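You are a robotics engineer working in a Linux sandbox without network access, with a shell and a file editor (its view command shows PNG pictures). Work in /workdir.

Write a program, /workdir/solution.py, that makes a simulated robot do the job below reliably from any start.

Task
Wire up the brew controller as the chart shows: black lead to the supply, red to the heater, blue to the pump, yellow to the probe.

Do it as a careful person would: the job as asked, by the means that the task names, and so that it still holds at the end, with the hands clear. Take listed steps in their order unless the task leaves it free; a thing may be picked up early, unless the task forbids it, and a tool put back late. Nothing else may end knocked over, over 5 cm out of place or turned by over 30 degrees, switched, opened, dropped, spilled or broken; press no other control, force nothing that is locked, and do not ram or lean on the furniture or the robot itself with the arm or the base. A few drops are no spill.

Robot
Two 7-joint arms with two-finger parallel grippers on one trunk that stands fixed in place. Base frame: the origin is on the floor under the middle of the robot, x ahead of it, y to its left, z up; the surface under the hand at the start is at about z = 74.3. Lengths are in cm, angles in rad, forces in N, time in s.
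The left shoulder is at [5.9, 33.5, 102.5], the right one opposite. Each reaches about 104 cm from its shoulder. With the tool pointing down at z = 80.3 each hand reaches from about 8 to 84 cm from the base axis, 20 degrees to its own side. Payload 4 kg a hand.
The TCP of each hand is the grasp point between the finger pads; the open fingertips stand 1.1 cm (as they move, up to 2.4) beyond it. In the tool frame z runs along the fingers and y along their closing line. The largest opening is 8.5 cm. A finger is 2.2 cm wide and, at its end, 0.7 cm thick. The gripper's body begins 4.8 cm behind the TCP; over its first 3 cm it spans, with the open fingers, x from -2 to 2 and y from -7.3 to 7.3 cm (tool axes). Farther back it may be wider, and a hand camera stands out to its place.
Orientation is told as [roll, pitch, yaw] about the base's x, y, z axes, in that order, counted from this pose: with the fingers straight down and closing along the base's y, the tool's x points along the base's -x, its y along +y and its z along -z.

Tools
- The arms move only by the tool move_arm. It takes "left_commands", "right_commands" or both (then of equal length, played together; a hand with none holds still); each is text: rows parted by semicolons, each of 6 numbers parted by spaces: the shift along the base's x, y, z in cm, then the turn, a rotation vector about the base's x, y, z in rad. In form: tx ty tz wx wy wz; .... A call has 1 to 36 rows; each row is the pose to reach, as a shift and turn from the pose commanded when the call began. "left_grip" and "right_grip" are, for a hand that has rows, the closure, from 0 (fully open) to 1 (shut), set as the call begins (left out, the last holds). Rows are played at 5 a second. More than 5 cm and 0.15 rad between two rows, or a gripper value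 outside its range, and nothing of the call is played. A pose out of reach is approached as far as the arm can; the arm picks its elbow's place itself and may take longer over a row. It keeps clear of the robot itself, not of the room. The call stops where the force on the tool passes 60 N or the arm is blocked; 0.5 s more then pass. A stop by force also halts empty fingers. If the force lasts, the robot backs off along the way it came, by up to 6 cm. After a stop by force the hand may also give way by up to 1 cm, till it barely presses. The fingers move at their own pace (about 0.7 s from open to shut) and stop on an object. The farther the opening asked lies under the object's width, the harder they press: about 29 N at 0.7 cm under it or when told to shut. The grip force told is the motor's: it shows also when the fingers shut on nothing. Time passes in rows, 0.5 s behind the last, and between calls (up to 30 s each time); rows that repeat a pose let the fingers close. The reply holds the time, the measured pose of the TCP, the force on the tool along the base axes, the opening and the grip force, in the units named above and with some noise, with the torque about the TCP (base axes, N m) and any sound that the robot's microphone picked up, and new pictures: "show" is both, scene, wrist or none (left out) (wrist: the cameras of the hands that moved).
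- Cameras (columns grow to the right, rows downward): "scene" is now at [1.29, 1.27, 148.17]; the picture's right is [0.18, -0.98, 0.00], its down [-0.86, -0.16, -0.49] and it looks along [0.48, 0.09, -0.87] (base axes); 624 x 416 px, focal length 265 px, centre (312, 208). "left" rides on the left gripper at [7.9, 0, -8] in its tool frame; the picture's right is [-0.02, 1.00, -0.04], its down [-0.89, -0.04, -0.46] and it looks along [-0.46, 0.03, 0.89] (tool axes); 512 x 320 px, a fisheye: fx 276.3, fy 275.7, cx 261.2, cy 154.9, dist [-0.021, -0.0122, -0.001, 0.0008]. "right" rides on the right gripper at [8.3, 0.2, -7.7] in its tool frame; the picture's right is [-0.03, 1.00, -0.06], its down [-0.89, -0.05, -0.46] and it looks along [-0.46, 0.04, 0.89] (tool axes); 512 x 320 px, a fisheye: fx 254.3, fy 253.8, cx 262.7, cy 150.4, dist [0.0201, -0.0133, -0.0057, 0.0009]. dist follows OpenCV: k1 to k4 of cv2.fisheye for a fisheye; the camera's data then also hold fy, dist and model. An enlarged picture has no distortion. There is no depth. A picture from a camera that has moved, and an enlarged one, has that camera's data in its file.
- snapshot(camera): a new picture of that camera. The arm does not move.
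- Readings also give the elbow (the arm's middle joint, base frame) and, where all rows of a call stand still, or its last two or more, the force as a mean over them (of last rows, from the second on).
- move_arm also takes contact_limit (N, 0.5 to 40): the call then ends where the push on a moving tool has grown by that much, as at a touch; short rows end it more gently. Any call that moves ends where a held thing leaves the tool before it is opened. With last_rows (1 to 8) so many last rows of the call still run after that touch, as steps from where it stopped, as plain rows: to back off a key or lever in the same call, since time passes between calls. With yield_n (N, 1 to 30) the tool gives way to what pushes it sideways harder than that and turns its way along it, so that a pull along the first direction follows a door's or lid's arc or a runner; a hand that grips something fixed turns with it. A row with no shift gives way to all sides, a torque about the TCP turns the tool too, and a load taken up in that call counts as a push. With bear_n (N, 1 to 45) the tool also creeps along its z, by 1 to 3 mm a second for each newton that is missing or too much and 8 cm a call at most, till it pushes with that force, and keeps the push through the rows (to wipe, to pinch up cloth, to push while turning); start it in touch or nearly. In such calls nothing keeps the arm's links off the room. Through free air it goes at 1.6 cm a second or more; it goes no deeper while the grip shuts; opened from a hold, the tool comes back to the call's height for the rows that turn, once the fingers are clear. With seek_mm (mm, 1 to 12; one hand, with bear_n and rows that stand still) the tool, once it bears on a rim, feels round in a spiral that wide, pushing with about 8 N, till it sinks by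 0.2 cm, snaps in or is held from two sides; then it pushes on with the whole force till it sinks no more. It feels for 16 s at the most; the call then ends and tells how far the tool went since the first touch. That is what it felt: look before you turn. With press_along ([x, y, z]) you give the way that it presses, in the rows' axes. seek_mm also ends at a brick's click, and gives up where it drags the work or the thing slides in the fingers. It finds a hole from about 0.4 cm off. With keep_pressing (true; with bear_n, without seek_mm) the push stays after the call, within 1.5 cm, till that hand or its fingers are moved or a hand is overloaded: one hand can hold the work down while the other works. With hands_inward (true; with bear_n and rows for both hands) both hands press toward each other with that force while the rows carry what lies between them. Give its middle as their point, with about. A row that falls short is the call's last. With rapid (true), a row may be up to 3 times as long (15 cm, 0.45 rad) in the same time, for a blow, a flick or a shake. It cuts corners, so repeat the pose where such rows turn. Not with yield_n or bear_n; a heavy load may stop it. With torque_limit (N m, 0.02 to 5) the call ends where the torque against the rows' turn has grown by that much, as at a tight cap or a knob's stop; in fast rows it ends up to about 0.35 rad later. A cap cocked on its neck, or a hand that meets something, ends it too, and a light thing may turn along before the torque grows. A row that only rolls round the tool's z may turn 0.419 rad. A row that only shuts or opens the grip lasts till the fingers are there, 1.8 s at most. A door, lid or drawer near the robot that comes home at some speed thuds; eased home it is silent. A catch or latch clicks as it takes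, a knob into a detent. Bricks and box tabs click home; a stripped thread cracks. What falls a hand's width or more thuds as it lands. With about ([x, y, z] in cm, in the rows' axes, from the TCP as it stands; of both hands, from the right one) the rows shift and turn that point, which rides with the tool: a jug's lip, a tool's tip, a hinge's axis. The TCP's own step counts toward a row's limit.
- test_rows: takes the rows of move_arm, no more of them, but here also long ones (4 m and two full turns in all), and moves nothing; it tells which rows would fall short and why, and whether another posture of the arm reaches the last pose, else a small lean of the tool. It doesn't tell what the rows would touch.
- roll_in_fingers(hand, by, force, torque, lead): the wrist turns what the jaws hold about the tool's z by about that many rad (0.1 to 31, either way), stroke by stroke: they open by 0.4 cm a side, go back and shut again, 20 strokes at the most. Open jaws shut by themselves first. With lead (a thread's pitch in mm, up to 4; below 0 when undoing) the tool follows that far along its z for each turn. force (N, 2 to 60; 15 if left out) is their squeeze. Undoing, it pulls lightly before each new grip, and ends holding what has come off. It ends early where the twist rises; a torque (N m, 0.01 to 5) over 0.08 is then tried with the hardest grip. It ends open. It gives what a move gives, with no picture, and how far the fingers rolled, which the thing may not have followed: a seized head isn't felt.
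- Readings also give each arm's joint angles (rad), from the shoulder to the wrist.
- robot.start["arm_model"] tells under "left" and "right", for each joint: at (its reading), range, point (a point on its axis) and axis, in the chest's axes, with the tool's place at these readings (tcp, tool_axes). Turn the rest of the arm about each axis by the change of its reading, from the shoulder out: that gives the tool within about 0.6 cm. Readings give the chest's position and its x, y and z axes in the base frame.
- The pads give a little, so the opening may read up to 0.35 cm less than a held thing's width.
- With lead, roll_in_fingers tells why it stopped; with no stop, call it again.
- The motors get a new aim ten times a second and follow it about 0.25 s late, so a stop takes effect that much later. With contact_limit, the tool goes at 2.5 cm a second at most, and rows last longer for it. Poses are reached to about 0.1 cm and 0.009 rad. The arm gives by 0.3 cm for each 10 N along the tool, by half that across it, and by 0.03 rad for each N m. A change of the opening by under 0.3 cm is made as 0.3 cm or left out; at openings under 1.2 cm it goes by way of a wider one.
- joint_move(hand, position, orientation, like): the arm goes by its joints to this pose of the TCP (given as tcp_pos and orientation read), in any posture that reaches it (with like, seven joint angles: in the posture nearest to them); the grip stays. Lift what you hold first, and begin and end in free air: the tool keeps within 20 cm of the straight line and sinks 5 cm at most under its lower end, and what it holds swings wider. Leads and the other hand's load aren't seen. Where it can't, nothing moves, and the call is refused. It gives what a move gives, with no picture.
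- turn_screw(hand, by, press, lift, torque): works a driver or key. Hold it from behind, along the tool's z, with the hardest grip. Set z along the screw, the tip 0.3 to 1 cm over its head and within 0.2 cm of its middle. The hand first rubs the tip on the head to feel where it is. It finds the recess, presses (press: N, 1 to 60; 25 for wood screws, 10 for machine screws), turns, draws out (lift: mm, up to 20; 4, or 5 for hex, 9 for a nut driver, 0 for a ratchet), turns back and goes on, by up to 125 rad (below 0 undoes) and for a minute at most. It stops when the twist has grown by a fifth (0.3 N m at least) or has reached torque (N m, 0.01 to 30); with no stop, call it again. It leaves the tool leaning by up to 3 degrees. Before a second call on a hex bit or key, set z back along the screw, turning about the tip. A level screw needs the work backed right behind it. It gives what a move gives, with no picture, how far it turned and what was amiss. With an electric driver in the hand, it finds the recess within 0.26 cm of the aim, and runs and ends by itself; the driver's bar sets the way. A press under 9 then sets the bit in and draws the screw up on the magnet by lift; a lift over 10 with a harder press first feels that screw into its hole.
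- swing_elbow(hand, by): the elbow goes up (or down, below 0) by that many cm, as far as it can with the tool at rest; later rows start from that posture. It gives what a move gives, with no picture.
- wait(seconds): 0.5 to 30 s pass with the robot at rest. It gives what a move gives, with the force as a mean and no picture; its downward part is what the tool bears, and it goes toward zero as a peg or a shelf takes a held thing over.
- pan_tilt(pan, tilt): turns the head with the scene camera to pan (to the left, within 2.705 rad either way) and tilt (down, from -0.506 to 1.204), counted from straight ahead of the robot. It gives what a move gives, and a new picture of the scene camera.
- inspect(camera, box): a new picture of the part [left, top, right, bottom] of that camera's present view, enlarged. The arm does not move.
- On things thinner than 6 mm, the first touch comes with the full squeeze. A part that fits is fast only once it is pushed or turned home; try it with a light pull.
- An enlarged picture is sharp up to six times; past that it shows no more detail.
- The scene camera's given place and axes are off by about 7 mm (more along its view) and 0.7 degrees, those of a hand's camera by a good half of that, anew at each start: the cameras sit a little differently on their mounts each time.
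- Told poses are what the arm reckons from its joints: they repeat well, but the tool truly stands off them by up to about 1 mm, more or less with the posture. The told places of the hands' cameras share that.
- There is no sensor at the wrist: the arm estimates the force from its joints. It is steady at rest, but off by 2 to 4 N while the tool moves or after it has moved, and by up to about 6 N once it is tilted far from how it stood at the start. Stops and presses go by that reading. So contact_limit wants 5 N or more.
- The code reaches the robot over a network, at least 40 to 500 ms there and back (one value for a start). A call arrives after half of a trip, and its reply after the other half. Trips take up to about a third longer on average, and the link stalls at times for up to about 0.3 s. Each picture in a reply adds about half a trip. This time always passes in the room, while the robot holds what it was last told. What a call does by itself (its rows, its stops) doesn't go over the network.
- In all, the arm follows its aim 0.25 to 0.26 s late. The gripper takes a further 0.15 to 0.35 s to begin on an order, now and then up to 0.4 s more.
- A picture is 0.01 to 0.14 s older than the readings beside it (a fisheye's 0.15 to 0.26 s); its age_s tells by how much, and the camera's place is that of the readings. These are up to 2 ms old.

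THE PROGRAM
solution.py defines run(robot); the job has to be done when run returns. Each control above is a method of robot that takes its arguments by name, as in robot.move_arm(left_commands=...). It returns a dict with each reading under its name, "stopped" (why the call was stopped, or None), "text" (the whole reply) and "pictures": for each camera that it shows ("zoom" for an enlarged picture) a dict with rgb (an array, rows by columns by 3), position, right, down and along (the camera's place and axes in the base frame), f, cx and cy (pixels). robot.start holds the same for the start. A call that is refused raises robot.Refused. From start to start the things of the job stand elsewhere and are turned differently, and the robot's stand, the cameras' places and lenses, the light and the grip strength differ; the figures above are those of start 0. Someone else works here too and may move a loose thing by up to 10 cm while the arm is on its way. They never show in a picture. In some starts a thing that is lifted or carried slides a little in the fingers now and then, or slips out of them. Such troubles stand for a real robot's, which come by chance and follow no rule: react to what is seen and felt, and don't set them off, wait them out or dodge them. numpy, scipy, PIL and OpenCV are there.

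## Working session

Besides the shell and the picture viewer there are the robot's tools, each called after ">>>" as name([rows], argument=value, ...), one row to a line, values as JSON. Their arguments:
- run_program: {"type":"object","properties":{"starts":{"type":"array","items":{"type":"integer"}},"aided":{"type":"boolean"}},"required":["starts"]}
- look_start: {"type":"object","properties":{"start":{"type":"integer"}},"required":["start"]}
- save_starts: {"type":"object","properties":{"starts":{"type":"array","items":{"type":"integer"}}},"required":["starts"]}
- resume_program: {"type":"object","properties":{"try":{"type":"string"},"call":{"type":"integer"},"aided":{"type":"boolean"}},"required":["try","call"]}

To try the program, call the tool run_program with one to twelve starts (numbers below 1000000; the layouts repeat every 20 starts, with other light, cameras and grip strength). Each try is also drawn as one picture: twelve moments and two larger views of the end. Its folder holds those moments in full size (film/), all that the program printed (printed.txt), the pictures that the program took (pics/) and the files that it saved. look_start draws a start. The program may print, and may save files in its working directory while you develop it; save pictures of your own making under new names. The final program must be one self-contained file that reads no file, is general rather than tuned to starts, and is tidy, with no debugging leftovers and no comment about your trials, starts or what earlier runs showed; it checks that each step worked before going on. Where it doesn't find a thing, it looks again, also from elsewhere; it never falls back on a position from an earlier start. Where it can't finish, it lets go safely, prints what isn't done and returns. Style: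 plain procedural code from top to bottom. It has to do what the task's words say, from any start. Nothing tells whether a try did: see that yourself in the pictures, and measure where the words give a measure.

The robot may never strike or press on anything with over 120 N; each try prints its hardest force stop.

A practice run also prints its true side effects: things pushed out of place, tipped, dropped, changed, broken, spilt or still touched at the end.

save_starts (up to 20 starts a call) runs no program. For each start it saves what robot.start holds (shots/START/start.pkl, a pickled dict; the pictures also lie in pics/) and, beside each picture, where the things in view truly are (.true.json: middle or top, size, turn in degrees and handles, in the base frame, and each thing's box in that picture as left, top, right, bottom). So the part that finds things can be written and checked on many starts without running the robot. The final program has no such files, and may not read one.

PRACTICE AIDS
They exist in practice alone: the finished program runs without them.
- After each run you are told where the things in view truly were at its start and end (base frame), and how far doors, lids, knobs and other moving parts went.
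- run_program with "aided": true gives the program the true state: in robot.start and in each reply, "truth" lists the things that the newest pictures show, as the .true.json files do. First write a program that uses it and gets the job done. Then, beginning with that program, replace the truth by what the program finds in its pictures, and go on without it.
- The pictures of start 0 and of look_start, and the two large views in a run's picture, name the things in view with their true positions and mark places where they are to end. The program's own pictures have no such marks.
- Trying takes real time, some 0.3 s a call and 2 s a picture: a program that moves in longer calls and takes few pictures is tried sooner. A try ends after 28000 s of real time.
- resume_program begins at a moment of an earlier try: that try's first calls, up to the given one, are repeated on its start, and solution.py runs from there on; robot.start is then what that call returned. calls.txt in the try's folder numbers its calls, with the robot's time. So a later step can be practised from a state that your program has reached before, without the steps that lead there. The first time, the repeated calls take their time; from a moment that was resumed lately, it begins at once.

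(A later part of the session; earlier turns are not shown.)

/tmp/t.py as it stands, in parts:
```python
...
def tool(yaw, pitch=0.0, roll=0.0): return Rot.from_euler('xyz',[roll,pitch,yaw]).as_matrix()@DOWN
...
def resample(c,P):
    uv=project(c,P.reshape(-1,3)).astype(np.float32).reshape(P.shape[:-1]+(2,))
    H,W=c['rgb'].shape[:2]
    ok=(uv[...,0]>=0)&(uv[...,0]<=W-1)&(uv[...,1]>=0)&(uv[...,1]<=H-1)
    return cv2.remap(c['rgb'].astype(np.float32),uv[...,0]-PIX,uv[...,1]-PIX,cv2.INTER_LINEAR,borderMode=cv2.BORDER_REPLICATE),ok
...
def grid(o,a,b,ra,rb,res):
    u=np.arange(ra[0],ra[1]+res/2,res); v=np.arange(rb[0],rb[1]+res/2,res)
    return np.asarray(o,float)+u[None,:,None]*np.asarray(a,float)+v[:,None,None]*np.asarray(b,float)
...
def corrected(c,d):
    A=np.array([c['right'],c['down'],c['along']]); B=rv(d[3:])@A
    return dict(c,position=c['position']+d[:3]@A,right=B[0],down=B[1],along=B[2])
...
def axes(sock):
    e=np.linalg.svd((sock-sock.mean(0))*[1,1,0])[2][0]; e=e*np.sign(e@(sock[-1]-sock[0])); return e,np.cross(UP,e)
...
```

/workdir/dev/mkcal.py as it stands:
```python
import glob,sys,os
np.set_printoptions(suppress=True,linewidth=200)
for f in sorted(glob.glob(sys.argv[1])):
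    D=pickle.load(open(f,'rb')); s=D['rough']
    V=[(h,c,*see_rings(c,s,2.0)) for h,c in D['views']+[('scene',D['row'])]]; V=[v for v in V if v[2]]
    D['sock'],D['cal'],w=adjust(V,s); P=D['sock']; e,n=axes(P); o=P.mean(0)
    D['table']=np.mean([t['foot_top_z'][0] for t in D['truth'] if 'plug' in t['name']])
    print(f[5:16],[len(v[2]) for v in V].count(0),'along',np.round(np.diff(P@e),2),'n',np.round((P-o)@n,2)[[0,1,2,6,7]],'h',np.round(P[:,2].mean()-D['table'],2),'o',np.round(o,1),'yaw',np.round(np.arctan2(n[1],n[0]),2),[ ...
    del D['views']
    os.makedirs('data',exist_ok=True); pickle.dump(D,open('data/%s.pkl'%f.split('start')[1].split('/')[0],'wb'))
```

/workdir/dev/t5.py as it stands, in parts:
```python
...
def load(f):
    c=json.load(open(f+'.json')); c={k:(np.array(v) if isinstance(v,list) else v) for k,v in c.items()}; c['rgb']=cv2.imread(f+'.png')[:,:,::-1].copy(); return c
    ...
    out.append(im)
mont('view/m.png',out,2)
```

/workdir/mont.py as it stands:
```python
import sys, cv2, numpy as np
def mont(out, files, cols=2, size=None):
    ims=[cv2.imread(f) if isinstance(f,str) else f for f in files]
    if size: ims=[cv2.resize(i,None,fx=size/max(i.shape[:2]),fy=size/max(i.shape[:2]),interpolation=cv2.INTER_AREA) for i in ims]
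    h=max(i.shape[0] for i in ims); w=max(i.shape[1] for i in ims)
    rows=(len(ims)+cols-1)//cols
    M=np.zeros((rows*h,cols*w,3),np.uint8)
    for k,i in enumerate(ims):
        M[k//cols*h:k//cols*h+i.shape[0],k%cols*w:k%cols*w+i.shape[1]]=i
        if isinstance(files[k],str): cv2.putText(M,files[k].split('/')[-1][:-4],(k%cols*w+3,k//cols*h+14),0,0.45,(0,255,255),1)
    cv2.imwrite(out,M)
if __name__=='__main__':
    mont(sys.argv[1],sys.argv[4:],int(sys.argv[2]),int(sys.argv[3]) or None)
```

>>> run_program(starts=[2,3,4,5,6,7,8,9,10], aided=true)

```text
start 2: the program ran to its end; ended at 111 s after 48 calls; force stops 0; side effects: none; picture: runs/012_start2/film.png
truly, at the start (base frame, cm): black lead middle [57.4, -39.4, 73.6]; black plug middle [46.0, -33.9, 74.0], turned -99.0 degrees; black plug middle [43.9, -38.1, 74.0], turned -97.0 degrees; red lead middle [64.8, 34.4, 73.6]; red plug middle [78.5, 35.8, 74.0], turned -89.0 degrees; red plug middle [76.9, 32.8, 74.0], turned -77.0 degrees; blue lead middle [59.5, 18.9, 73.6]; blue plug middle [48.4, 19.9, 74.0], turned -107.0 degrees; blue plug middle [49.7, 9.0, 74.0], turned -74.0 degrees; yellow lead middle [50.4, -53.9, 73.6]; yellow plug middle [62.9, -47.0, 74.0], turned -69.0 degrees; yellow plug middle [63.1, -53.1, 74.0], turned -65.0 degrees
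truly, at the end (base frame, cm): black lead middle [57.4, -39.4, 73.6]; black plug middle [46.0, -33.9, 74.0], turned -99.0 degrees; black plug middle [43.9, -38.1, 74.0], turned -97.0 degrees; red lead middle [64.8, 34.4, 73.6]; red plug middle [78.5, 35.8, 74.0], turned -89.0 degrees; red plug middle [76.9, 32.8, 74.0], turned -77.0 degrees; blue lead middle [59.5, 18.9, 73.6]; blue plug middle [48.4, 19.9, 74.0], turned -107.0 degrees; blue plug middle [49.7, 9.0, 74.0], turned -74.0 degrees; yellow lead middle [50.4, -53.9, 73.6]; yellow plug middle [62.9, -47.0, 74.0], turned -69.0 degrees; yellow plug middle [63.1, -53.1, 74.0], turned -65.0 degrees

start 3: the program ran to its end; ended at 105 s after 48 calls; force stops 0; side effects: none; picture: runs/012_start3/film.png
truly, at the start (base frame, cm): black lead middle [59.6, -39.5, 74.1]; black plug middle [50.4, -31.2, 74.6], turned -97.0 degrees; black plug middle [46.1, -37.4, 74.6], turned -91.0 degrees; red lead middle [63.1, 35.7, 74.2]; red plug middle [75.7, 41.5, 74.6], turned -74.0 degrees; red plug middle [75.6, 36.6, 74.6], turned -71.0 degrees; blue lead middle [58.2, 27.2, 74.2]; blue plug middle [46.6, 22.1, 74.6], turned -53.0 degrees; blue plug middle [48.2, 17.7, 74.6], turned -55.0 degrees; yellow lead middle [39.7, -45.1, 73.5]; yellow plug middle [53.5, -44.9, 74.6], turned -111.0 degrees; yellow plug middle [50.1, -55.4, 74.6], turned -113.0 degrees
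truly, at the end (base frame, cm): black lead middle [59.6, -39.5, 74.1]; black plug middle [50.4, -31.2, 74.6], turned -97.0 degrees; black plug middle [46.1, -37.4, 74.6], turned -91.0 degrees; red lead middle [63.1, 35.7, 74.2]; red plug middle [75.7, 41.5, 74.6], turned -74.0 degrees; red plug middle [75.6, 36.6, 74.6], turned -71.0 degrees; blue lead middle [58.2, 27.2, 74.2]; blue plug middle [46.6, 22.1, 74.6], turned -53.0 degrees; blue plug middle [48.2, 17.7, 74.6], turned -55.0 degrees; yellow lead middle [39.7, -45.1, 73.5]; yellow plug middle [53.5, -44.9, 74.6], turned -111.0 degrees; yellow plug middle [50.1, -55.4, 74.6], turned -113.0 degrees

start 4: the program ran to its end; ended at 114 s after 50 calls; force stops 0; side effects: none; picture: runs/012_start4/film.png
truly, at the start (base frame, cm): black lead middle [63.0, -30.1, 73.6]; black plug middle [49.7, -29.0, 74.1], turned -79.0 degrees; black plug middle [51.0, -36.9, 74.1], turned -67.0 degrees; red lead middle [62.3, 48.3, 73.6]; red plug middle [76.9, 47.4, 74.1], turned -103.0 degrees; red plug middle [71.7, 39.6, 74.1], turned -111.0 degrees; blue lead middle [61.6, 28.0, 73.6]; blue plug middle [48.9, 28.9, 74.1], turned -96.0 degrees; blue plug middle [51.4, 18.1, 74.1], turned -74.0 degrees; yellow lead middle [52.7, -47.8, 73.6]; yellow plug middle [65.1, -44.9, 74.1], turned -90.0 degrees; yellow plug middle [66.5, -49.5, 74.1], turned -103.0 degrees
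truly, at the end (base frame, cm): black lead middle [63.0, -30.1, 73.6]; black plug middle [49.7, -29.0, 74.1], turned -79.0 degrees; black plug middle [51.0, -36.9, 74.1], turned -67.0 degrees; red lead middle [62.3, 48.3, 73.6]; red plug middle [76.9, 47.4, 74.1], turned -103.0 degrees; red plug middle [71.7, 39.6, 74.1], turned -111.0 degrees; blue lead middle [61.6, 28.0, 73.6]; blue plug middle [48.9, 28.9, 74.1], turned -96.0 degrees; blue plug middle [51.4, 18.1, 74.1], turned -74.0 degrees; yellow lead middle [52.7, -47.8, 73.6]; yellow plug middle [65.1, -44.9, 74.1], turned -90.0 degrees; yellow plug middle [66.5, -49.5, 74.1], turned -103.0 degrees

start 5: the program ran to its end; ended at 94 s after 48 calls; force stops 0; side effects: none; picture: runs/012_start5/film.png
truly, at the start (base frame, cm): black lead middle [85.3, -28.8, 74.3]; black plug middle [71.3, -25.6, 74.8], turned -75.0 degrees; black plug middle [74.1, -35.4, 74.8], turned -63.0 degrees; red lead middle [56.9, 51.9, 74.4]; red plug middle [63.8, 42.3, 74.9], turned -150.0 degrees; red plug middle [67.5, 43.7, 74.8], turned -153.0 degrees; blue lead middle [65.8, 34.6, 74.4]; blue plug middle [50.8, 36.6, 74.8], turned -78.0 degrees; blue plug middle [57.8, 23.9, 74.8], turned -76.0 degrees; yellow lead middle [73.9, -47.0, 74.4]; yellow plug middle [87.9, -44.8, 74.8], turned -85.0 degrees; yellow plug middle [86.2, -48.9, 74.8], turned -81.0 degrees
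truly, at the end (base frame, cm): black lead middle [85.3, -28.8, 74.3]; black plug middle [71.3, -25.6, 74.8], turned -75.0 degrees; black plug middle [74.1, -35.4, 74.8], turned -63.0 degrees; red lead middle [56.9, 51.9, 74.4]; red plug middle [63.8, 42.3, 74.9], turned -150.0 degrees; red plug middle [67.5, 43.7, 74.8], turned -153.0 degrees; blue lead middle [65.8, 34.6, 74.4]; blue plug middle [50.8, 36.6, 74.8], turned -78.0 degrees; blue plug middle [57.8, 23.9, 74.8], turned -76.0 degrees; yellow lead middle [73.9, -47.0, 74.4]; yellow plug middle [87.9, -44.8, 74.8], turned -85.0 degrees; yellow plug middle [86.2, -48.9, 74.8], turned -81.0 degrees

start 6: the program ran to its end; ended at 93 s after 50 calls; force stops 0; side effects: none; picture: runs/012_start6/film.png
truly, at the start (base frame, cm): black lead middle [53.2, -29.7, 74.5]; black plug middle [44.7, -18.3, 75.0], turned -129.0 degrees; black plug middle [39.1, -31.2, 75.0], turned -85.0 degrees; red lead middle [58.4, 35.6, 74.5]; red plug middle [70.1, 40.6, 75.0], turned -60.0 degrees; red plug middle [71.6, 30.0, 75.0], turned -106.0 degrees; blue lead middle [70.4, 22.0, 74.5]; blue plug middle [59.8, 24.3, 75.0], turned -121.0 degrees; blue plug middle [57.2, 20.0, 75.0], turned -121.0 degrees; yellow lead middle [50.7, -41.5, 74.5]; yellow plug middle [62.4, -40.8, 75.0], turned -122.0 degrees; yellow plug middle [63.5, -49.3, 75.0], turned -122.0 degrees
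truly, at the end (base frame, cm): black lead middle [53.2, -29.7, 74.5]; black plug middle [44.7, -18.3, 75.0], turned -129.0 degrees; black plug middle [39.1, -31.2, 75.0], turned -85.0 degrees; red lead middle [58.4, 35.6, 74.5]; red plug middle [70.1, 40.6, 75.0], turned -60.0 degrees; red plug middle [71.6, 30.0, 75.0], turned -106.0 degrees; blue lead middle [70.4, 22.0, 74.5]; blue plug middle [59.8, 24.3, 75.0], turned -121.0 degrees; blue plug middle [57.2, 20.0, 75.0], turned -121.0 degrees; yellow lead middle [50.7, -41.5, 74.5]; yellow plug middle [62.4, -40.8, 75.0], turned -122.0 degrees; yellow plug middle [63.5, -49.3, 75.0], turned -122.0 degrees

start 7: the program ran to its end; ended at 101 s after 51 calls; force stops 0; side effects: none; picture: runs/012_start7/film.png
truly, at the start (base frame, cm): black lead middle [71.6, -32.4, 74.4]; black plug middle [58.7, -32.3, 74.9], turned -79.0 degrees; black plug middle [58.7, -35.1, 74.9], turned -87.0 degrees; red lead middle [57.2, 42.3, 74.4]; red plug middle [66.8, 43.6, 74.9], turned -117.0 degrees; red plug middle [72.1, 38.1, 74.9], turned -100.0 degrees; blue lead middle [78.0, 32.8, 74.4]; blue plug middle [65.1, 28.9, 74.9], turned -67.0 degrees; blue plug middle [68.5, 23.6, 74.9], turned -55.0 degrees; yellow lead middle [49.7, -36.6, 74.4]; yellow plug middle [63.8, -37.5, 74.9], turned -99.0 degrees; yellow plug middle [57.9, -47.9, 74.9], turned -138.0 degrees; wiring chart middle [89.4, -8.2, 98.1], turned -98.0 degrees
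truly, at the end (base frame, cm): black lead middle [71.6, -32.4, 74.4]; black plug middle [58.7, -32.3, 74.9], turned -79.0 degrees; black plug middle [58.7, -35.1, 74.9], turned -87.0 degrees; red lead middle [57.2, 42.3, 74.4]; red plug middle [66.8, 43.6, 74.9], turned -117.0 degrees; red plug middle [72.1, 38.1, 74.9], turned -100.0 degrees; blue lead middle [78.0, 32.8, 74.4]; blue plug middle [65.1, 28.9, 74.9], turned -67.0 degrees; blue plug middle [68.5, 23.6, 74.9], turned -55.0 degrees; yellow lead middle [49.7, -36.6, 74.4]; yellow plug middle [63.8, -37.5, 74.9], turned -99.0 degrees; yellow plug middle [57.9, -47.9, 74.9], turned -138.0 degrees

start 8: the program ran to its end; ended at 115 s after 51 calls; force stops 0; side effects: none; picture: runs/012_start8/film.png
truly, at the start (base frame, cm): black lead middle [65.7, -31.2, 75.1]; black plug middle [59.7, -18.2, 75.6], turned -105.0 degrees; black plug middle [51.9, -32.0, 75.6], turned -86.0 degrees; red lead middle [64.4, 41.8, 75.1]; red plug middle [75.9, 43.8, 75.6], turned -105.0 degrees; red plug middle [78.4, 37.8, 75.6], turned -103.0 degrees; blue lead middle [84.6, 23.2, 75.1]; blue plug middle [73.3, 26.6, 75.6], turned -93.0 degrees; blue plug middle [70.6, 24.1, 75.6], turned -111.0 degrees; yellow lead middle [56.9, -55.3, 75.1]; yellow plug middle [63.1, -43.7, 75.6], turned -50.0 degrees; yellow plug middle [70.9, -50.6, 75.6], turned -58.0 degrees
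truly, at the end (base frame, cm): black lead middle [65.7, -31.2, 75.1]; black plug middle [59.7, -18.2, 75.6], turned -105.0 degrees; black plug middle [51.9, -32.0, 75.6], turned -86.0 degrees; red lead middle [64.4, 41.8, 75.1]; red plug middle [75.9, 43.8, 75.6], turned -105.0 degrees; red plug middle [78.4, 37.8, 75.6], turned -103.0 degrees; blue lead middle [84.6, 23.2, 75.1]; blue plug middle [73.3, 26.6, 75.6], turned -93.0 degrees; blue plug middle [70.6, 24.1, 75.6], turned -111.0 degrees; yellow lead middle [56.9, -55.3, 75.1]; yellow plug middle [63.1, -43.7, 75.6], turned -50.0 degrees; yellow plug middle [70.9, -50.6, 75.6], turned -58.0 degrees

start 9: the program ran to its end; ended at 108 s after 44 calls; force stops 0; side effects: none; picture: runs/012_start9/film.png
truly, at the start (base frame, cm): black lead middle [60.1, -37.8, 73.4]; black plug middle [49.5, -30.6, 73.8], turned -89.0 degrees; black plug middle [46.4, -36.6, 73.8], turned -102.0 degrees; red lead middle [63.0, 35.0, 73.3]; red plug middle [75.7, 35.0, 73.8], turned -94.0 degrees; red plug middle [75.9, 31.3, 73.8], turned -102.0 degrees; blue lead middle [75.0, 25.9, 73.3]; blue plug middle [61.9, 28.7, 73.8], turned -87.0 degrees; blue plug middle [62.2, 23.7, 73.8], turned -87.0 degrees; yellow lead middle [40.2, -45.1, 73.3]; yellow plug middle [52.5, -46.0, 73.8], turned -109.0 degrees; yellow plug middle [53.6, -49.1, 73.8], turned -95.0 degrees
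truly, at the end (base frame, cm): black lead middle [60.1, -37.8, 73.4]; black plug middle [49.5, -30.6, 73.8], turned -89.0 degrees; black plug middle [46.4, -36.6, 73.8], turned -102.0 degrees; red lead middle [63.0, 35.0, 73.3]; red plug middle [75.7, 35.0, 73.8], turned -94.0 degrees; red plug middle [75.9, 31.3, 73.8], turned -102.0 degrees; blue lead middle [75.0, 25.9, 73.3]; blue plug middle [61.9, 28.7, 73.8], turned -87.0 degrees; blue plug middle [62.2, 23.7, 73.8], turned -87.0 degrees; yellow lead middle [40.2, -45.1, 73.3]; yellow plug middle [52.5, -46.0, 73.8], turned -109.0 degrees; yellow plug middle [53.6, -49.1, 73.8], turned -95.0 degrees

start 10: the program ran to its end; ended at 113 s after 47 calls; force stops 0; side effects: none; picture: runs/012_start10/film.png
truly, at the start (base frame, cm): black lead middle [64.3, -33.9, 73.4]; black plug middle [52.3, -25.7, 73.8], turned -116.0 degrees; black plug middle [51.1, -39.8, 73.8], turned -86.0 degrees; red lead middle [47.3, 39.3, 73.4]; red plug middle [59.4, 42.5, 73.8], turned -82.0 degrees; red plug middle [60.6, 40.7, 73.8], turned -82.0 degrees; blue lead middle [48.5, 30.3, 73.4]; blue plug middle [37.8, 21.7, 73.8], turned -42.0 degrees; blue plug middle [44.8, 17.5, 73.8], turned -19.0 degrees; yellow lead middle [58.5, -47.8, 73.4]; yellow plug middle [69.2, -41.1, 73.8], turned -79.0 degrees; yellow plug middle [72.4, -45.4, 73.8], turned -68.0 degrees
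truly, at the end (base frame, cm): black lead middle [64.3, -33.9, 73.4]; black plug middle [52.3, -25.7, 73.8], turned -116.0 degrees; black plug middle [51.1, -39.8, 73.8], turned -86.0 degrees; red lead middle [47.3, 39.3, 73.4]; red plug middle [59.4, 42.5, 73.8], turned -82.0 degrees; red plug middle [60.6, 40.7, 73.8], turned -82.0 degrees; blue lead middle [48.5, 30.3, 73.4]; blue plug middle [37.8, 21.7, 73.8], turned -42.0 degrees; blue plug middle [44.8, 17.5, 73.8], turned -19.0 degrees; yellow lead middle [58.5, -47.8, 73.4]; yellow plug middle [69.2, -41.1, 73.8], turned -79.0 degrees; yellow plug middle [72.4, -45.4, 73.8], turned -68.0 degrees; wiring chart middle [83.8, 1.6, 98.2], turned -82.0 degrees
```

>>> run_program(starts=[11,13,14,15,16,17,18,19], aided=true)

```text
start 11: the program ran to its end; ended at 106 s after 48 calls; force stops 0; side effects: none; picture: runs/013_start11/film.png
truly, at the start (base frame, cm): black lead middle [70.9, -14.8, 74.2]; black plug middle [59.4, -8.2, 74.7], turned -111.0 degrees; black plug middle [59.1, -10.1, 74.7], turned -114.0 degrees; red lead middle [35.5, 47.6, 74.2]; red plug middle [32.7, 60.9, 74.7], turned 6.0 degrees; red plug middle [44.3, 57.4, 74.7], turned -81.0 degrees; blue lead middle [61.6, 52.8, 74.2]; blue plug middle [50.0, 49.3, 74.7], turned -45.0 degrees; blue plug middle [50.1, 44.8, 74.7], turned -64.0 degrees; yellow lead middle [69.0, -33.3, 74.2]; yellow plug middle [73.5, -21.7, 74.7], turned -39.0 degrees; yellow plug middle [79.4, -23.4, 74.7], turned -58.0 degrees
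truly, at the end (base frame, cm): black lead middle [70.9, -14.8, 74.2]; black plug middle [59.4, -8.2, 74.7], turned -111.0 degrees; black plug middle [59.1, -10.1, 74.7], turned -114.0 degrees; red lead middle [35.5, 47.6, 74.2]; red plug middle [32.7, 60.9, 74.7], turned 6.0 degrees; red plug middle [44.3, 57.4, 74.7], turned -81.0 degrees; blue lead middle [61.6, 52.8, 74.2]; blue plug middle [50.0, 49.3, 74.7], turned -45.0 degrees; blue plug middle [50.1, 44.8, 74.7], turned -64.0 degrees; yellow lead middle [69.0, -33.3, 74.2]; yellow plug middle [73.5, -21.7, 74.7], turned -39.0 degrees; yellow plug middle [79.4, -23.4, 74.7], turned -58.0 degrees

start 13: the program ran to its end; ended at 114 s after 53 calls; force stops 0; side effects: none; picture: runs/013_start13/film.png
truly, at the start (base frame, cm): black lead middle [71.0, -27.5, 74.7]; black plug middle [58.2, -30.9, 75.2], turned -33.0 degrees; black plug middle [63.9, -39.4, 75.1], turned -40.0 degrees; red lead middle [53.1, 48.0, 74.7]; red plug middle [67.5, 50.5, 75.1], turned -79.0 degrees; red plug middle [63.4, 41.8, 75.1], turned -93.0 degrees; blue lead middle [53.4, 23.3, 74.7]; blue plug middle [43.1, 18.9, 75.1], turned -78.0 degrees; blue plug middle [48.6, 9.6, 75.1], turned -44.0 degrees; yellow lead middle [51.7, -39.4, 74.7]; yellow plug middle [60.5, -47.4, 75.1], turned -156.0 degrees; yellow plug middle [56.5, -53.5, 75.1], turned -153.0 degrees
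truly, at the end (base frame, cm): black lead middle [71.0, -27.5, 74.7]; black plug middle [58.2, -30.9, 75.2], turned -33.0 degrees; black plug middle [63.9, -39.4, 75.1], turned -40.0 degrees; red lead middle [53.1, 48.0, 74.7]; red plug middle [67.5, 50.5, 75.1], turned -79.0 degrees; red plug middle [63.4, 41.8, 75.1], turned -93.0 degrees; blue lead middle [53.4, 23.3, 74.7]; blue plug middle [43.1, 18.9, 75.1], turned -78.0 degrees; blue plug middle [48.6, 9.6, 75.1], turned -44.0 degrees; yellow lead middle [51.7, -39.4, 74.7]; yellow plug middle [60.5, -47.4, 75.1], turned -156.0 degrees; yellow plug middle [56.5, -53.5, 75.1], turned -153.0 degrees

start 14: the program ran to its end; ended at 112 s after 50 calls; force stops 0; side effects: none; picture: runs/013_start14/film.png
truly, at the start (base frame, cm): black lead middle [76.8, -31.9, 73.9]; black plug middle [62.3, -31.6, 74.4], turned -85.0 degrees; black plug middle [65.7, -36.2, 74.4], turned -90.0 degrees; red lead middle [64.3, 50.4, 73.9]; red plug middle [76.1, 43.2, 74.4], turned -133.0 degrees; red plug middle [73.2, 42.1, 74.4], turned -115.0 degrees; blue lead middle [60.6, 25.7, 73.9]; blue plug middle [49.8, 26.5, 74.4], turned -112.0 degrees; blue plug middle [48.9, 18.4, 74.4], turned -99.0 degrees; yellow lead middle [73.9, -56.6, 73.9]; yellow plug middle [78.5, -43.3, 74.4], turned -28.0 degrees; yellow plug middle [86.7, -50.5, 74.4], turned -57.0 degrees
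truly, at the end (base frame, cm): black lead middle [76.8, -31.9, 73.9]; black plug middle [62.3, -31.6, 74.4], turned -85.0 degrees; black plug middle [65.7, -36.2, 74.4], turned -90.0 degrees; red lead middle [64.3, 50.4, 73.9]; red plug middle [76.1, 43.2, 74.4], turned -133.0 degrees; red plug middle [73.2, 42.1, 74.4], turned -115.0 degrees; blue lead middle [60.6, 25.7, 73.9]; blue plug middle [49.8, 26.5, 74.4], turned -112.0 degrees; blue plug middle [48.9, 18.4, 74.4], turned -99.0 degrees; yellow lead middle [73.9, -56.6, 73.9]; yellow plug middle [78.5, -43.3, 74.4], turned -28.0 degrees; yellow plug middle [86.7, -50.5, 74.4], turned -57.0 degrees

start 15: the program ran to its end; ended at 103 s after 41 calls; force stops 0; side effects: none; picture: runs/013_start15/film.png
truly, at the start (base frame, cm): black lead middle [71.7, -25.8, 75.1]; black plug middle [58.6, -27.2, 75.6], turned -80.0 degrees; black plug middle [59.4, -29.0, 75.6], turned -87.0 degrees; red lead middle [63.0, 41.2, 75.3]; red plug middle [75.1, 46.1, 75.6], turned -54.0 degrees; red plug middle [74.7, 41.5, 75.6], turned -44.0 degrees; blue lead middle [61.2, 36.3, 75.1]; blue plug middle [51.8, 36.0, 75.6], turned -91.0 degrees; blue plug middle [48.8, 33.9, 75.6], turned -103.0 degrees; yellow lead middle [59.3, -32.0, 75.2]; yellow plug middle [72.4, -32.3, 75.6], turned -125.0 degrees; yellow plug middle [71.3, -34.5, 75.6], turned -111.0 degrees; wiring chart middle [84.0, 10.7, 99.9], turned -82.0 degrees
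truly, at the end (base frame, cm): black lead middle [71.7, -25.8, 75.1]; black plug middle [58.6, -27.2, 75.6], turned -80.0 degrees; black plug middle [59.4, -29.0, 75.6], turned -87.0 degrees; red lead middle [63.0, 41.2, 75.3]; red plug middle [75.1, 46.1, 75.6], turned -54.0 degrees; red plug middle [74.7, 41.5, 75.6], turned -44.0 degrees; blue lead middle [61.2, 36.3, 75.1]; blue plug middle [51.8, 36.0, 75.6], turned -91.0 degrees; blue plug middle [48.8, 33.9, 75.6], turned -103.0 degrees; yellow lead middle [59.3, -32.0, 75.2]; yellow plug middle [72.4, -32.3, 75.6], turned -125.0 degrees; yellow plug middle [71.3, -34.5, 75.6], turned -111.0 degrees

start 16: the program ran to its end; ended at 103 s after 50 calls; force stops 0; side effects: none; picture: runs/013_start16/film.png
truly, at the start (base frame, cm): black lead middle [67.2, -20.2, 75.0]; black plug middle [56.6, -13.5, 75.5], turned -134.0 degrees; black plug middle [54.6, -16.1, 75.5], turned -115.0 degrees; red lead middle [49.6, 50.4, 75.0]; red plug middle [55.2, 62.9, 75.5], turned -33.0 degrees; red plug middle [62.1, 56.1, 75.5], turned -57.0 degrees; blue lead middle [63.1, 47.1, 75.0]; blue plug middle [52.3, 44.2, 75.5], turned -103.0 degrees; blue plug middle [55.8, 36.8, 75.5], turned -85.0 degrees; yellow lead middle [58.2, -24.6, 75.0]; yellow plug middle [71.0, -30.5, 75.5], turned -141.0 degrees; yellow plug middle [65.0, -35.8, 75.5], turned -136.0 degrees
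truly, at the end (base frame, cm): black lead middle [67.2, -20.2, 75.0]; black plug middle [56.6, -13.5, 75.5], turned -134.0 degrees; black plug middle [54.6, -16.1, 75.5], turned -115.0 degrees; red lead middle [49.6, 50.4, 75.0]; red plug middle [55.2, 62.9, 75.5], turned -33.0 degrees; red plug middle [62.1, 56.1, 75.5], turned -57.0 degrees; blue lead middle [63.1, 47.1, 75.0]; blue plug middle [52.3, 44.2, 75.5], turned -103.0 degrees; blue plug middle [55.8, 36.8, 75.5], turned -85.0 degrees; yellow lead middle [58.2, -24.6, 75.0]; yellow plug middle [71.0, -30.5, 75.5], turned -141.0 degrees; yellow plug middle [65.0, -35.8, 75.5], turned -136.0 degrees

start 17: the program ran to its end; ended at 111 s after 44 calls; force stops 0; side effects: none; picture: runs/013_start17/film.png
truly, at the start (base frame, cm): black lead middle [62.2, -24.0, 74.5]; black plug middle [52.8, -17.2, 74.9], turned -116.0 degrees; black plug middle [49.3, -19.6, 74.9], turned -111.0 degrees; red lead middle [46.1, 49.6, 74.4]; red plug middle [57.4, 55.4, 74.9], turned -82.0 degrees; red plug middle [59.3, 52.2, 74.9], turned -65.0 degrees; blue lead middle [53.5, 38.8, 74.4]; blue plug middle [40.6, 39.4, 74.9], turned -76.0 degrees; blue plug middle [40.9, 33.3, 74.9], turned -90.0 degrees; yellow lead middle [62.0, -27.9, 74.4]; yellow plug middle [75.6, -27.3, 74.9], turned -93.0 degrees; yellow plug middle [74.8, -32.7, 74.9], turned -101.0 degrees
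truly, at the end (base frame, cm): black lead middle [62.2, -24.0, 74.5]; black plug middle [52.8, -17.2, 74.9], turned -116.0 degrees; black plug middle [49.3, -19.6, 74.9], turned -111.0 degrees; red lead middle [46.1, 49.6, 74.4]; red plug middle [57.4, 55.4, 74.9], turned -82.0 degrees; red plug middle [59.3, 52.2, 74.9], turned -65.0 degrees; blue lead middle [53.5, 38.8, 74.4]; blue plug middle [40.6, 39.4, 74.9], turned -76.0 degrees; blue plug middle [40.9, 33.3, 74.9], turned -90.0 degrees; yellow lead middle [62.0, -27.9, 74.4]; yellow plug middle [75.6, -27.3, 74.9], turned -93.0 degrees; yellow plug middle [74.8, -32.7, 74.9], turned -101.0 degrees; wiring chart middle [82.2, 11.6, 99.2], turned -86.0 degrees

start 18: the program ran to its end; ended at 98 s after 44 calls; force stops 0; side effects: none; picture: runs/013_start18/film.png
truly, at the start (base frame, cm): black lead middle [61.8, 1.5, 80.0]; black plug middle [56.3, -4.3, 75.6], turned -25.0 degrees; black plug middle [55.8, -8.5, 75.6], turned -26.0 degrees; red lead middle [66.3, 49.1, 75.0]; red plug middle [78.3, 53.7, 75.5], turned -64.0 degrees; red plug middle [77.0, 49.1, 75.6], turned -22.0 degrees; blue lead middle [80.5, 36.7, 75.1]; blue plug middle [66.5, 38.0, 75.5], turned -94.0 degrees; blue plug middle [69.5, 39.4, 75.5], turned -85.0 degrees; yellow lead middle [83.0, -28.8, 75.0]; yellow plug middle [83.6, -16.1, 75.5], turned -11.0 degrees; yellow plug middle [90.7, -16.4, 75.5], turned -26.0 degrees
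truly, at the end (base frame, cm): black lead middle [61.8, 1.5, 80.0]; black plug middle [56.3, -4.3, 75.6], turned -25.0 degrees; black plug middle [55.8, -8.5, 75.6], turned -26.0 degrees; red lead middle [66.3, 49.1, 75.0]; red plug middle [78.3, 53.7, 75.5], turned -64.0 degrees; red plug middle [77.0, 49.1, 75.6], turned -22.0 degrees; blue lead middle [80.5, 36.7, 75.1]; blue plug middle [66.5, 38.0, 75.5], turned -94.0 degrees; blue plug middle [69.5, 39.4, 75.5], turned -85.0 degrees; yellow lead middle [83.0, -28.8, 75.0]; yellow plug middle [83.6, -16.1, 75.5], turned -11.0 degrees; yellow plug middle [90.7, -16.4, 75.5], turned -26.0 degrees; wiring chart middle [95.8, 9.9, 100.0], turned -87.0 degrees

start 19: the program ran to its end; ended at 100 s after 47 calls; force stops 0; side effects: none; picture: runs/013_start19/film.png
truly, at the start (base frame, cm): black lead middle [76.8, -26.9, 75.0]; black plug middle [66.4, -19.8, 75.5], turned -110.0 degrees; black plug middle [63.8, -22.7, 75.5], turned -119.0 degrees; red lead middle [55.5, 49.3, 75.2]; red plug middle [68.5, 50.0, 75.5], turned -96.0 degrees; red plug middle [68.3, 44.6, 75.5], turned -104.0 degrees; blue lead middle [56.1, 47.0, 75.1]; blue plug middle [43.8, 41.8, 75.5], turned -50.0 degrees; blue plug middle [47.4, 36.7, 75.5], turned -55.0 degrees; yellow lead middle [68.1, -46.9, 75.0]; yellow plug middle [70.5, -33.3, 75.5], turned -26.0 degrees; yellow plug middle [75.9, -36.0, 75.5], turned -21.0 degrees
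truly, at the end (base frame, cm): black lead middle [76.8, -26.9, 75.0]; black plug middle [66.4, -19.8, 75.5], turned -110.0 degrees; black plug middle [63.8, -22.7, 75.5], turned -119.0 degrees; red lead middle [55.5, 49.3, 75.2]; red plug middle [68.5, 50.0, 75.5], turned -96.0 degrees; red plug middle [68.3, 44.6, 75.5], turned -104.0 degrees; blue lead middle [56.1, 47.0, 75.1]; blue plug middle [43.8, 41.8, 75.5], turned -50.0 degrees; blue plug middle [47.4, 36.7, 75.5], turned -55.0 degrees; yellow lead middle [68.1, -46.9, 75.0]; yellow plug middle [70.5, -33.3, 75.5], turned -26.0 degrees; yellow plug middle [75.9, -36.0, 75.5], turned -21.0 degrees
```

```bash
cd /workdir; ./rt dev/mkcal.py 'runs/01[23]*/survey.pkl'
cat > dev/t6.py <<'EOF'
from mont import mont
out=[]
for s in range(20):
    D=pickle.load(open(f'data/{s}.pkl','rb')); e,n=axes(D['sock']); o=D['sock'].mean(0); o[2]=D['table']+0.3
    P=grid(o,e,-n,(-66,66),(-32,34),0.33); im=np.zeros(P.shape)
    for c in [D['head']]+D['tiles']:
        a,ok=resample(corrected(c,D['cal']['scene']),P); a=cv2.GaussianBlur(a,(0,0),0.3); im[ok]=a[ok]
    im=im.astype(np.uint8)[:,:,::-1].copy(); cv2.putText(im,str(s),(3,14),0,0.5,(255,255,255),1); out.append(im)
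    ch=[t for t in D['truth'] if 'chart' in t['name']]
    if ch: print(s,'chart',np.round([(ch[0]['centre']-o)@e,(ch[0]['centre']-o)@n],1),ch[0]['size'],np.round(np.array(ch[0]['foot_top_z'])-D['table'],1),ch[0]['yaw']+90-np.degrees(np.arctan2(n[1],n[0])))
mont('view/m.png',out,4)
EOF
./rt dev/t6.py
```

```text
012_start10 0 along [9.08 7.32 4.41 4.24 4.1  5.57 8.99] n [ 1.72  0.41 -0.8  -1.35  2.99] h 8.93 o [51.9 -2.6 82. ] yaw 0.11 [1.5, 1.5, 4.9]
012_start2/ 0 along [7.06 6.77 4.98 5.   5.01 6.94 7.01] n [ 0.06  0.03 -0.06  0.08  0.01] h 5.03 o [55.8 -7.8 78.3] yaw 0.01 [1.5, 1.5, 5.0]
012_start3/ 0 along [7.2  5.89 5.02 5.18 5.18 7.07 7.44] n [ 0.33  0.41 -0.51  0.07  0.38] h 4.53 o [60.1 -3.7 78.3] yaw 0.01 [1.6, 1.6, 5.0]
012_start4/ 0 along [7.08 6.77 5.11 5.12 5.11 6.85 6.43] n [-0.03 -0.01 -0.02  0.17 -0.17] h 5.09 o [59.9 -1.6 78.4] yaw 0.1 [1.6, 1.6, 5.1]
012_start5/ 0 along [6.07 6.65 5.93 5.02 5.07 6.76 6.99] n [-0.74  0.48  1.29  0.01  0.11] h 4.56 o [67.5  0.6 78.6] yaw 0.08 [1.6, 1.6, 5.1]
012_start6/ 0 along [8.48 7.95 5.   5.34 4.62 6.84 6.85] n [-0.33 -0.01  0.02 -0.22  0.23] h 4.47 o [61.6 -3.  78.7] yaw -0.3 [1.5, 1.5, 4.8]
012_start7/ 0 along [7.2  6.88 4.94 4.94 4.94 7.08 7.06] n [ 0.08  0.04 -0.07  0.11  0.04] h 4.8 o [61.  -4.4 78.9] yaw -0.14 [1.5, 1.5, 4.9]
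012_start8/ 0 along [7.13 6.75 5.93 3.55 4.59 6.75 6.32] n [-0.99 -1.41  2.32 -0.35 -0.35] h 3.89 o [70.3 -5.1 78.7] yaw -0.16 [1.5, 1.5, 4.8]
012_start9/ 0 along [7.15 6.86 4.95 5.04 4.85 7.87 6.21] n [-0.89 -0.3   0.21 -0.49 -1.1 ] h 5.28 o [60.9 -7.7 78.3] yaw -0.34 [1.5, 1.5, 4.9]
013_start11 0 along [7.1  6.76 5.16 5.16 5.16 6.76 7.01] n [ 0.03  0.01 -0.02  0.03  0.02] h 4.96 o [54.8 17.6 78.8] yaw 0.25 [1.6, 1.6, 5.1]
013_start13 0 along [7.29 6.98 4.81 4.82 4.81 7.25 7.24] n [ 0.17  0.09 -0.12  0.1   0.18] h 4.61 o [56.7 -2.2 79. ] yaw 0.12 [1.5, 1.5, 4.8]
013_start14 0 along [ 5.51  5.6   6.96  5.04  5.13  5.3  13.47] n [ 2.59 -1.53 -1.21 -4.54  3.03] h 4.35 o [60.9 -3.4 78. ] yaw 0.24 [1.6, 1.6, 5.1]
013_start15 0 along [7.26 6.65 5.11 5.11 5.12 6.83 6.95] n [ 0.11 -0.07 -0.05  0.08 -0.  ] h 5.11 o [55.4  6.6 79.9] yaw 0.14 [1.6, 1.6, 5.1]
013_start16 0 along [7.21 6.93 4.86 4.85 4.84 7.15 7.05] n [ 0.08  0.09 -0.08  0.13  0.06] h 4.79 o [64.6 15.  79.5] yaw 0.08 [1.5, 1.5, 4.8]
013_start17 0 along [6.95 6.68 5.15 5.15 5.15 6.7  6.97] n [-0.01  0.01  0.    0.02 -0.02] h 5.02 o [53.3  9.8 79.1] yaw 0.07 [1.6, 1.6, 5.1]
013_start18 0 along [6.34 7.52 4.19 5.64 4.59 7.47 7.07] n [ 0.69 -0.63  0.55  0.48  0.27] h 4.42 o [66.   8.3 79.1] yaw 0.1 [1.6, 1.6, 5.1]
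013_start19 0 along [7.09 6.77 5.02 5.04 5.03 6.89 6.95] n [ 0.06  0.02 -0.05  0.09  0.01] h 4.86 o [59.   7.5 79.6] yaw 0.21 [1.6, 1.6, 5.0]
```

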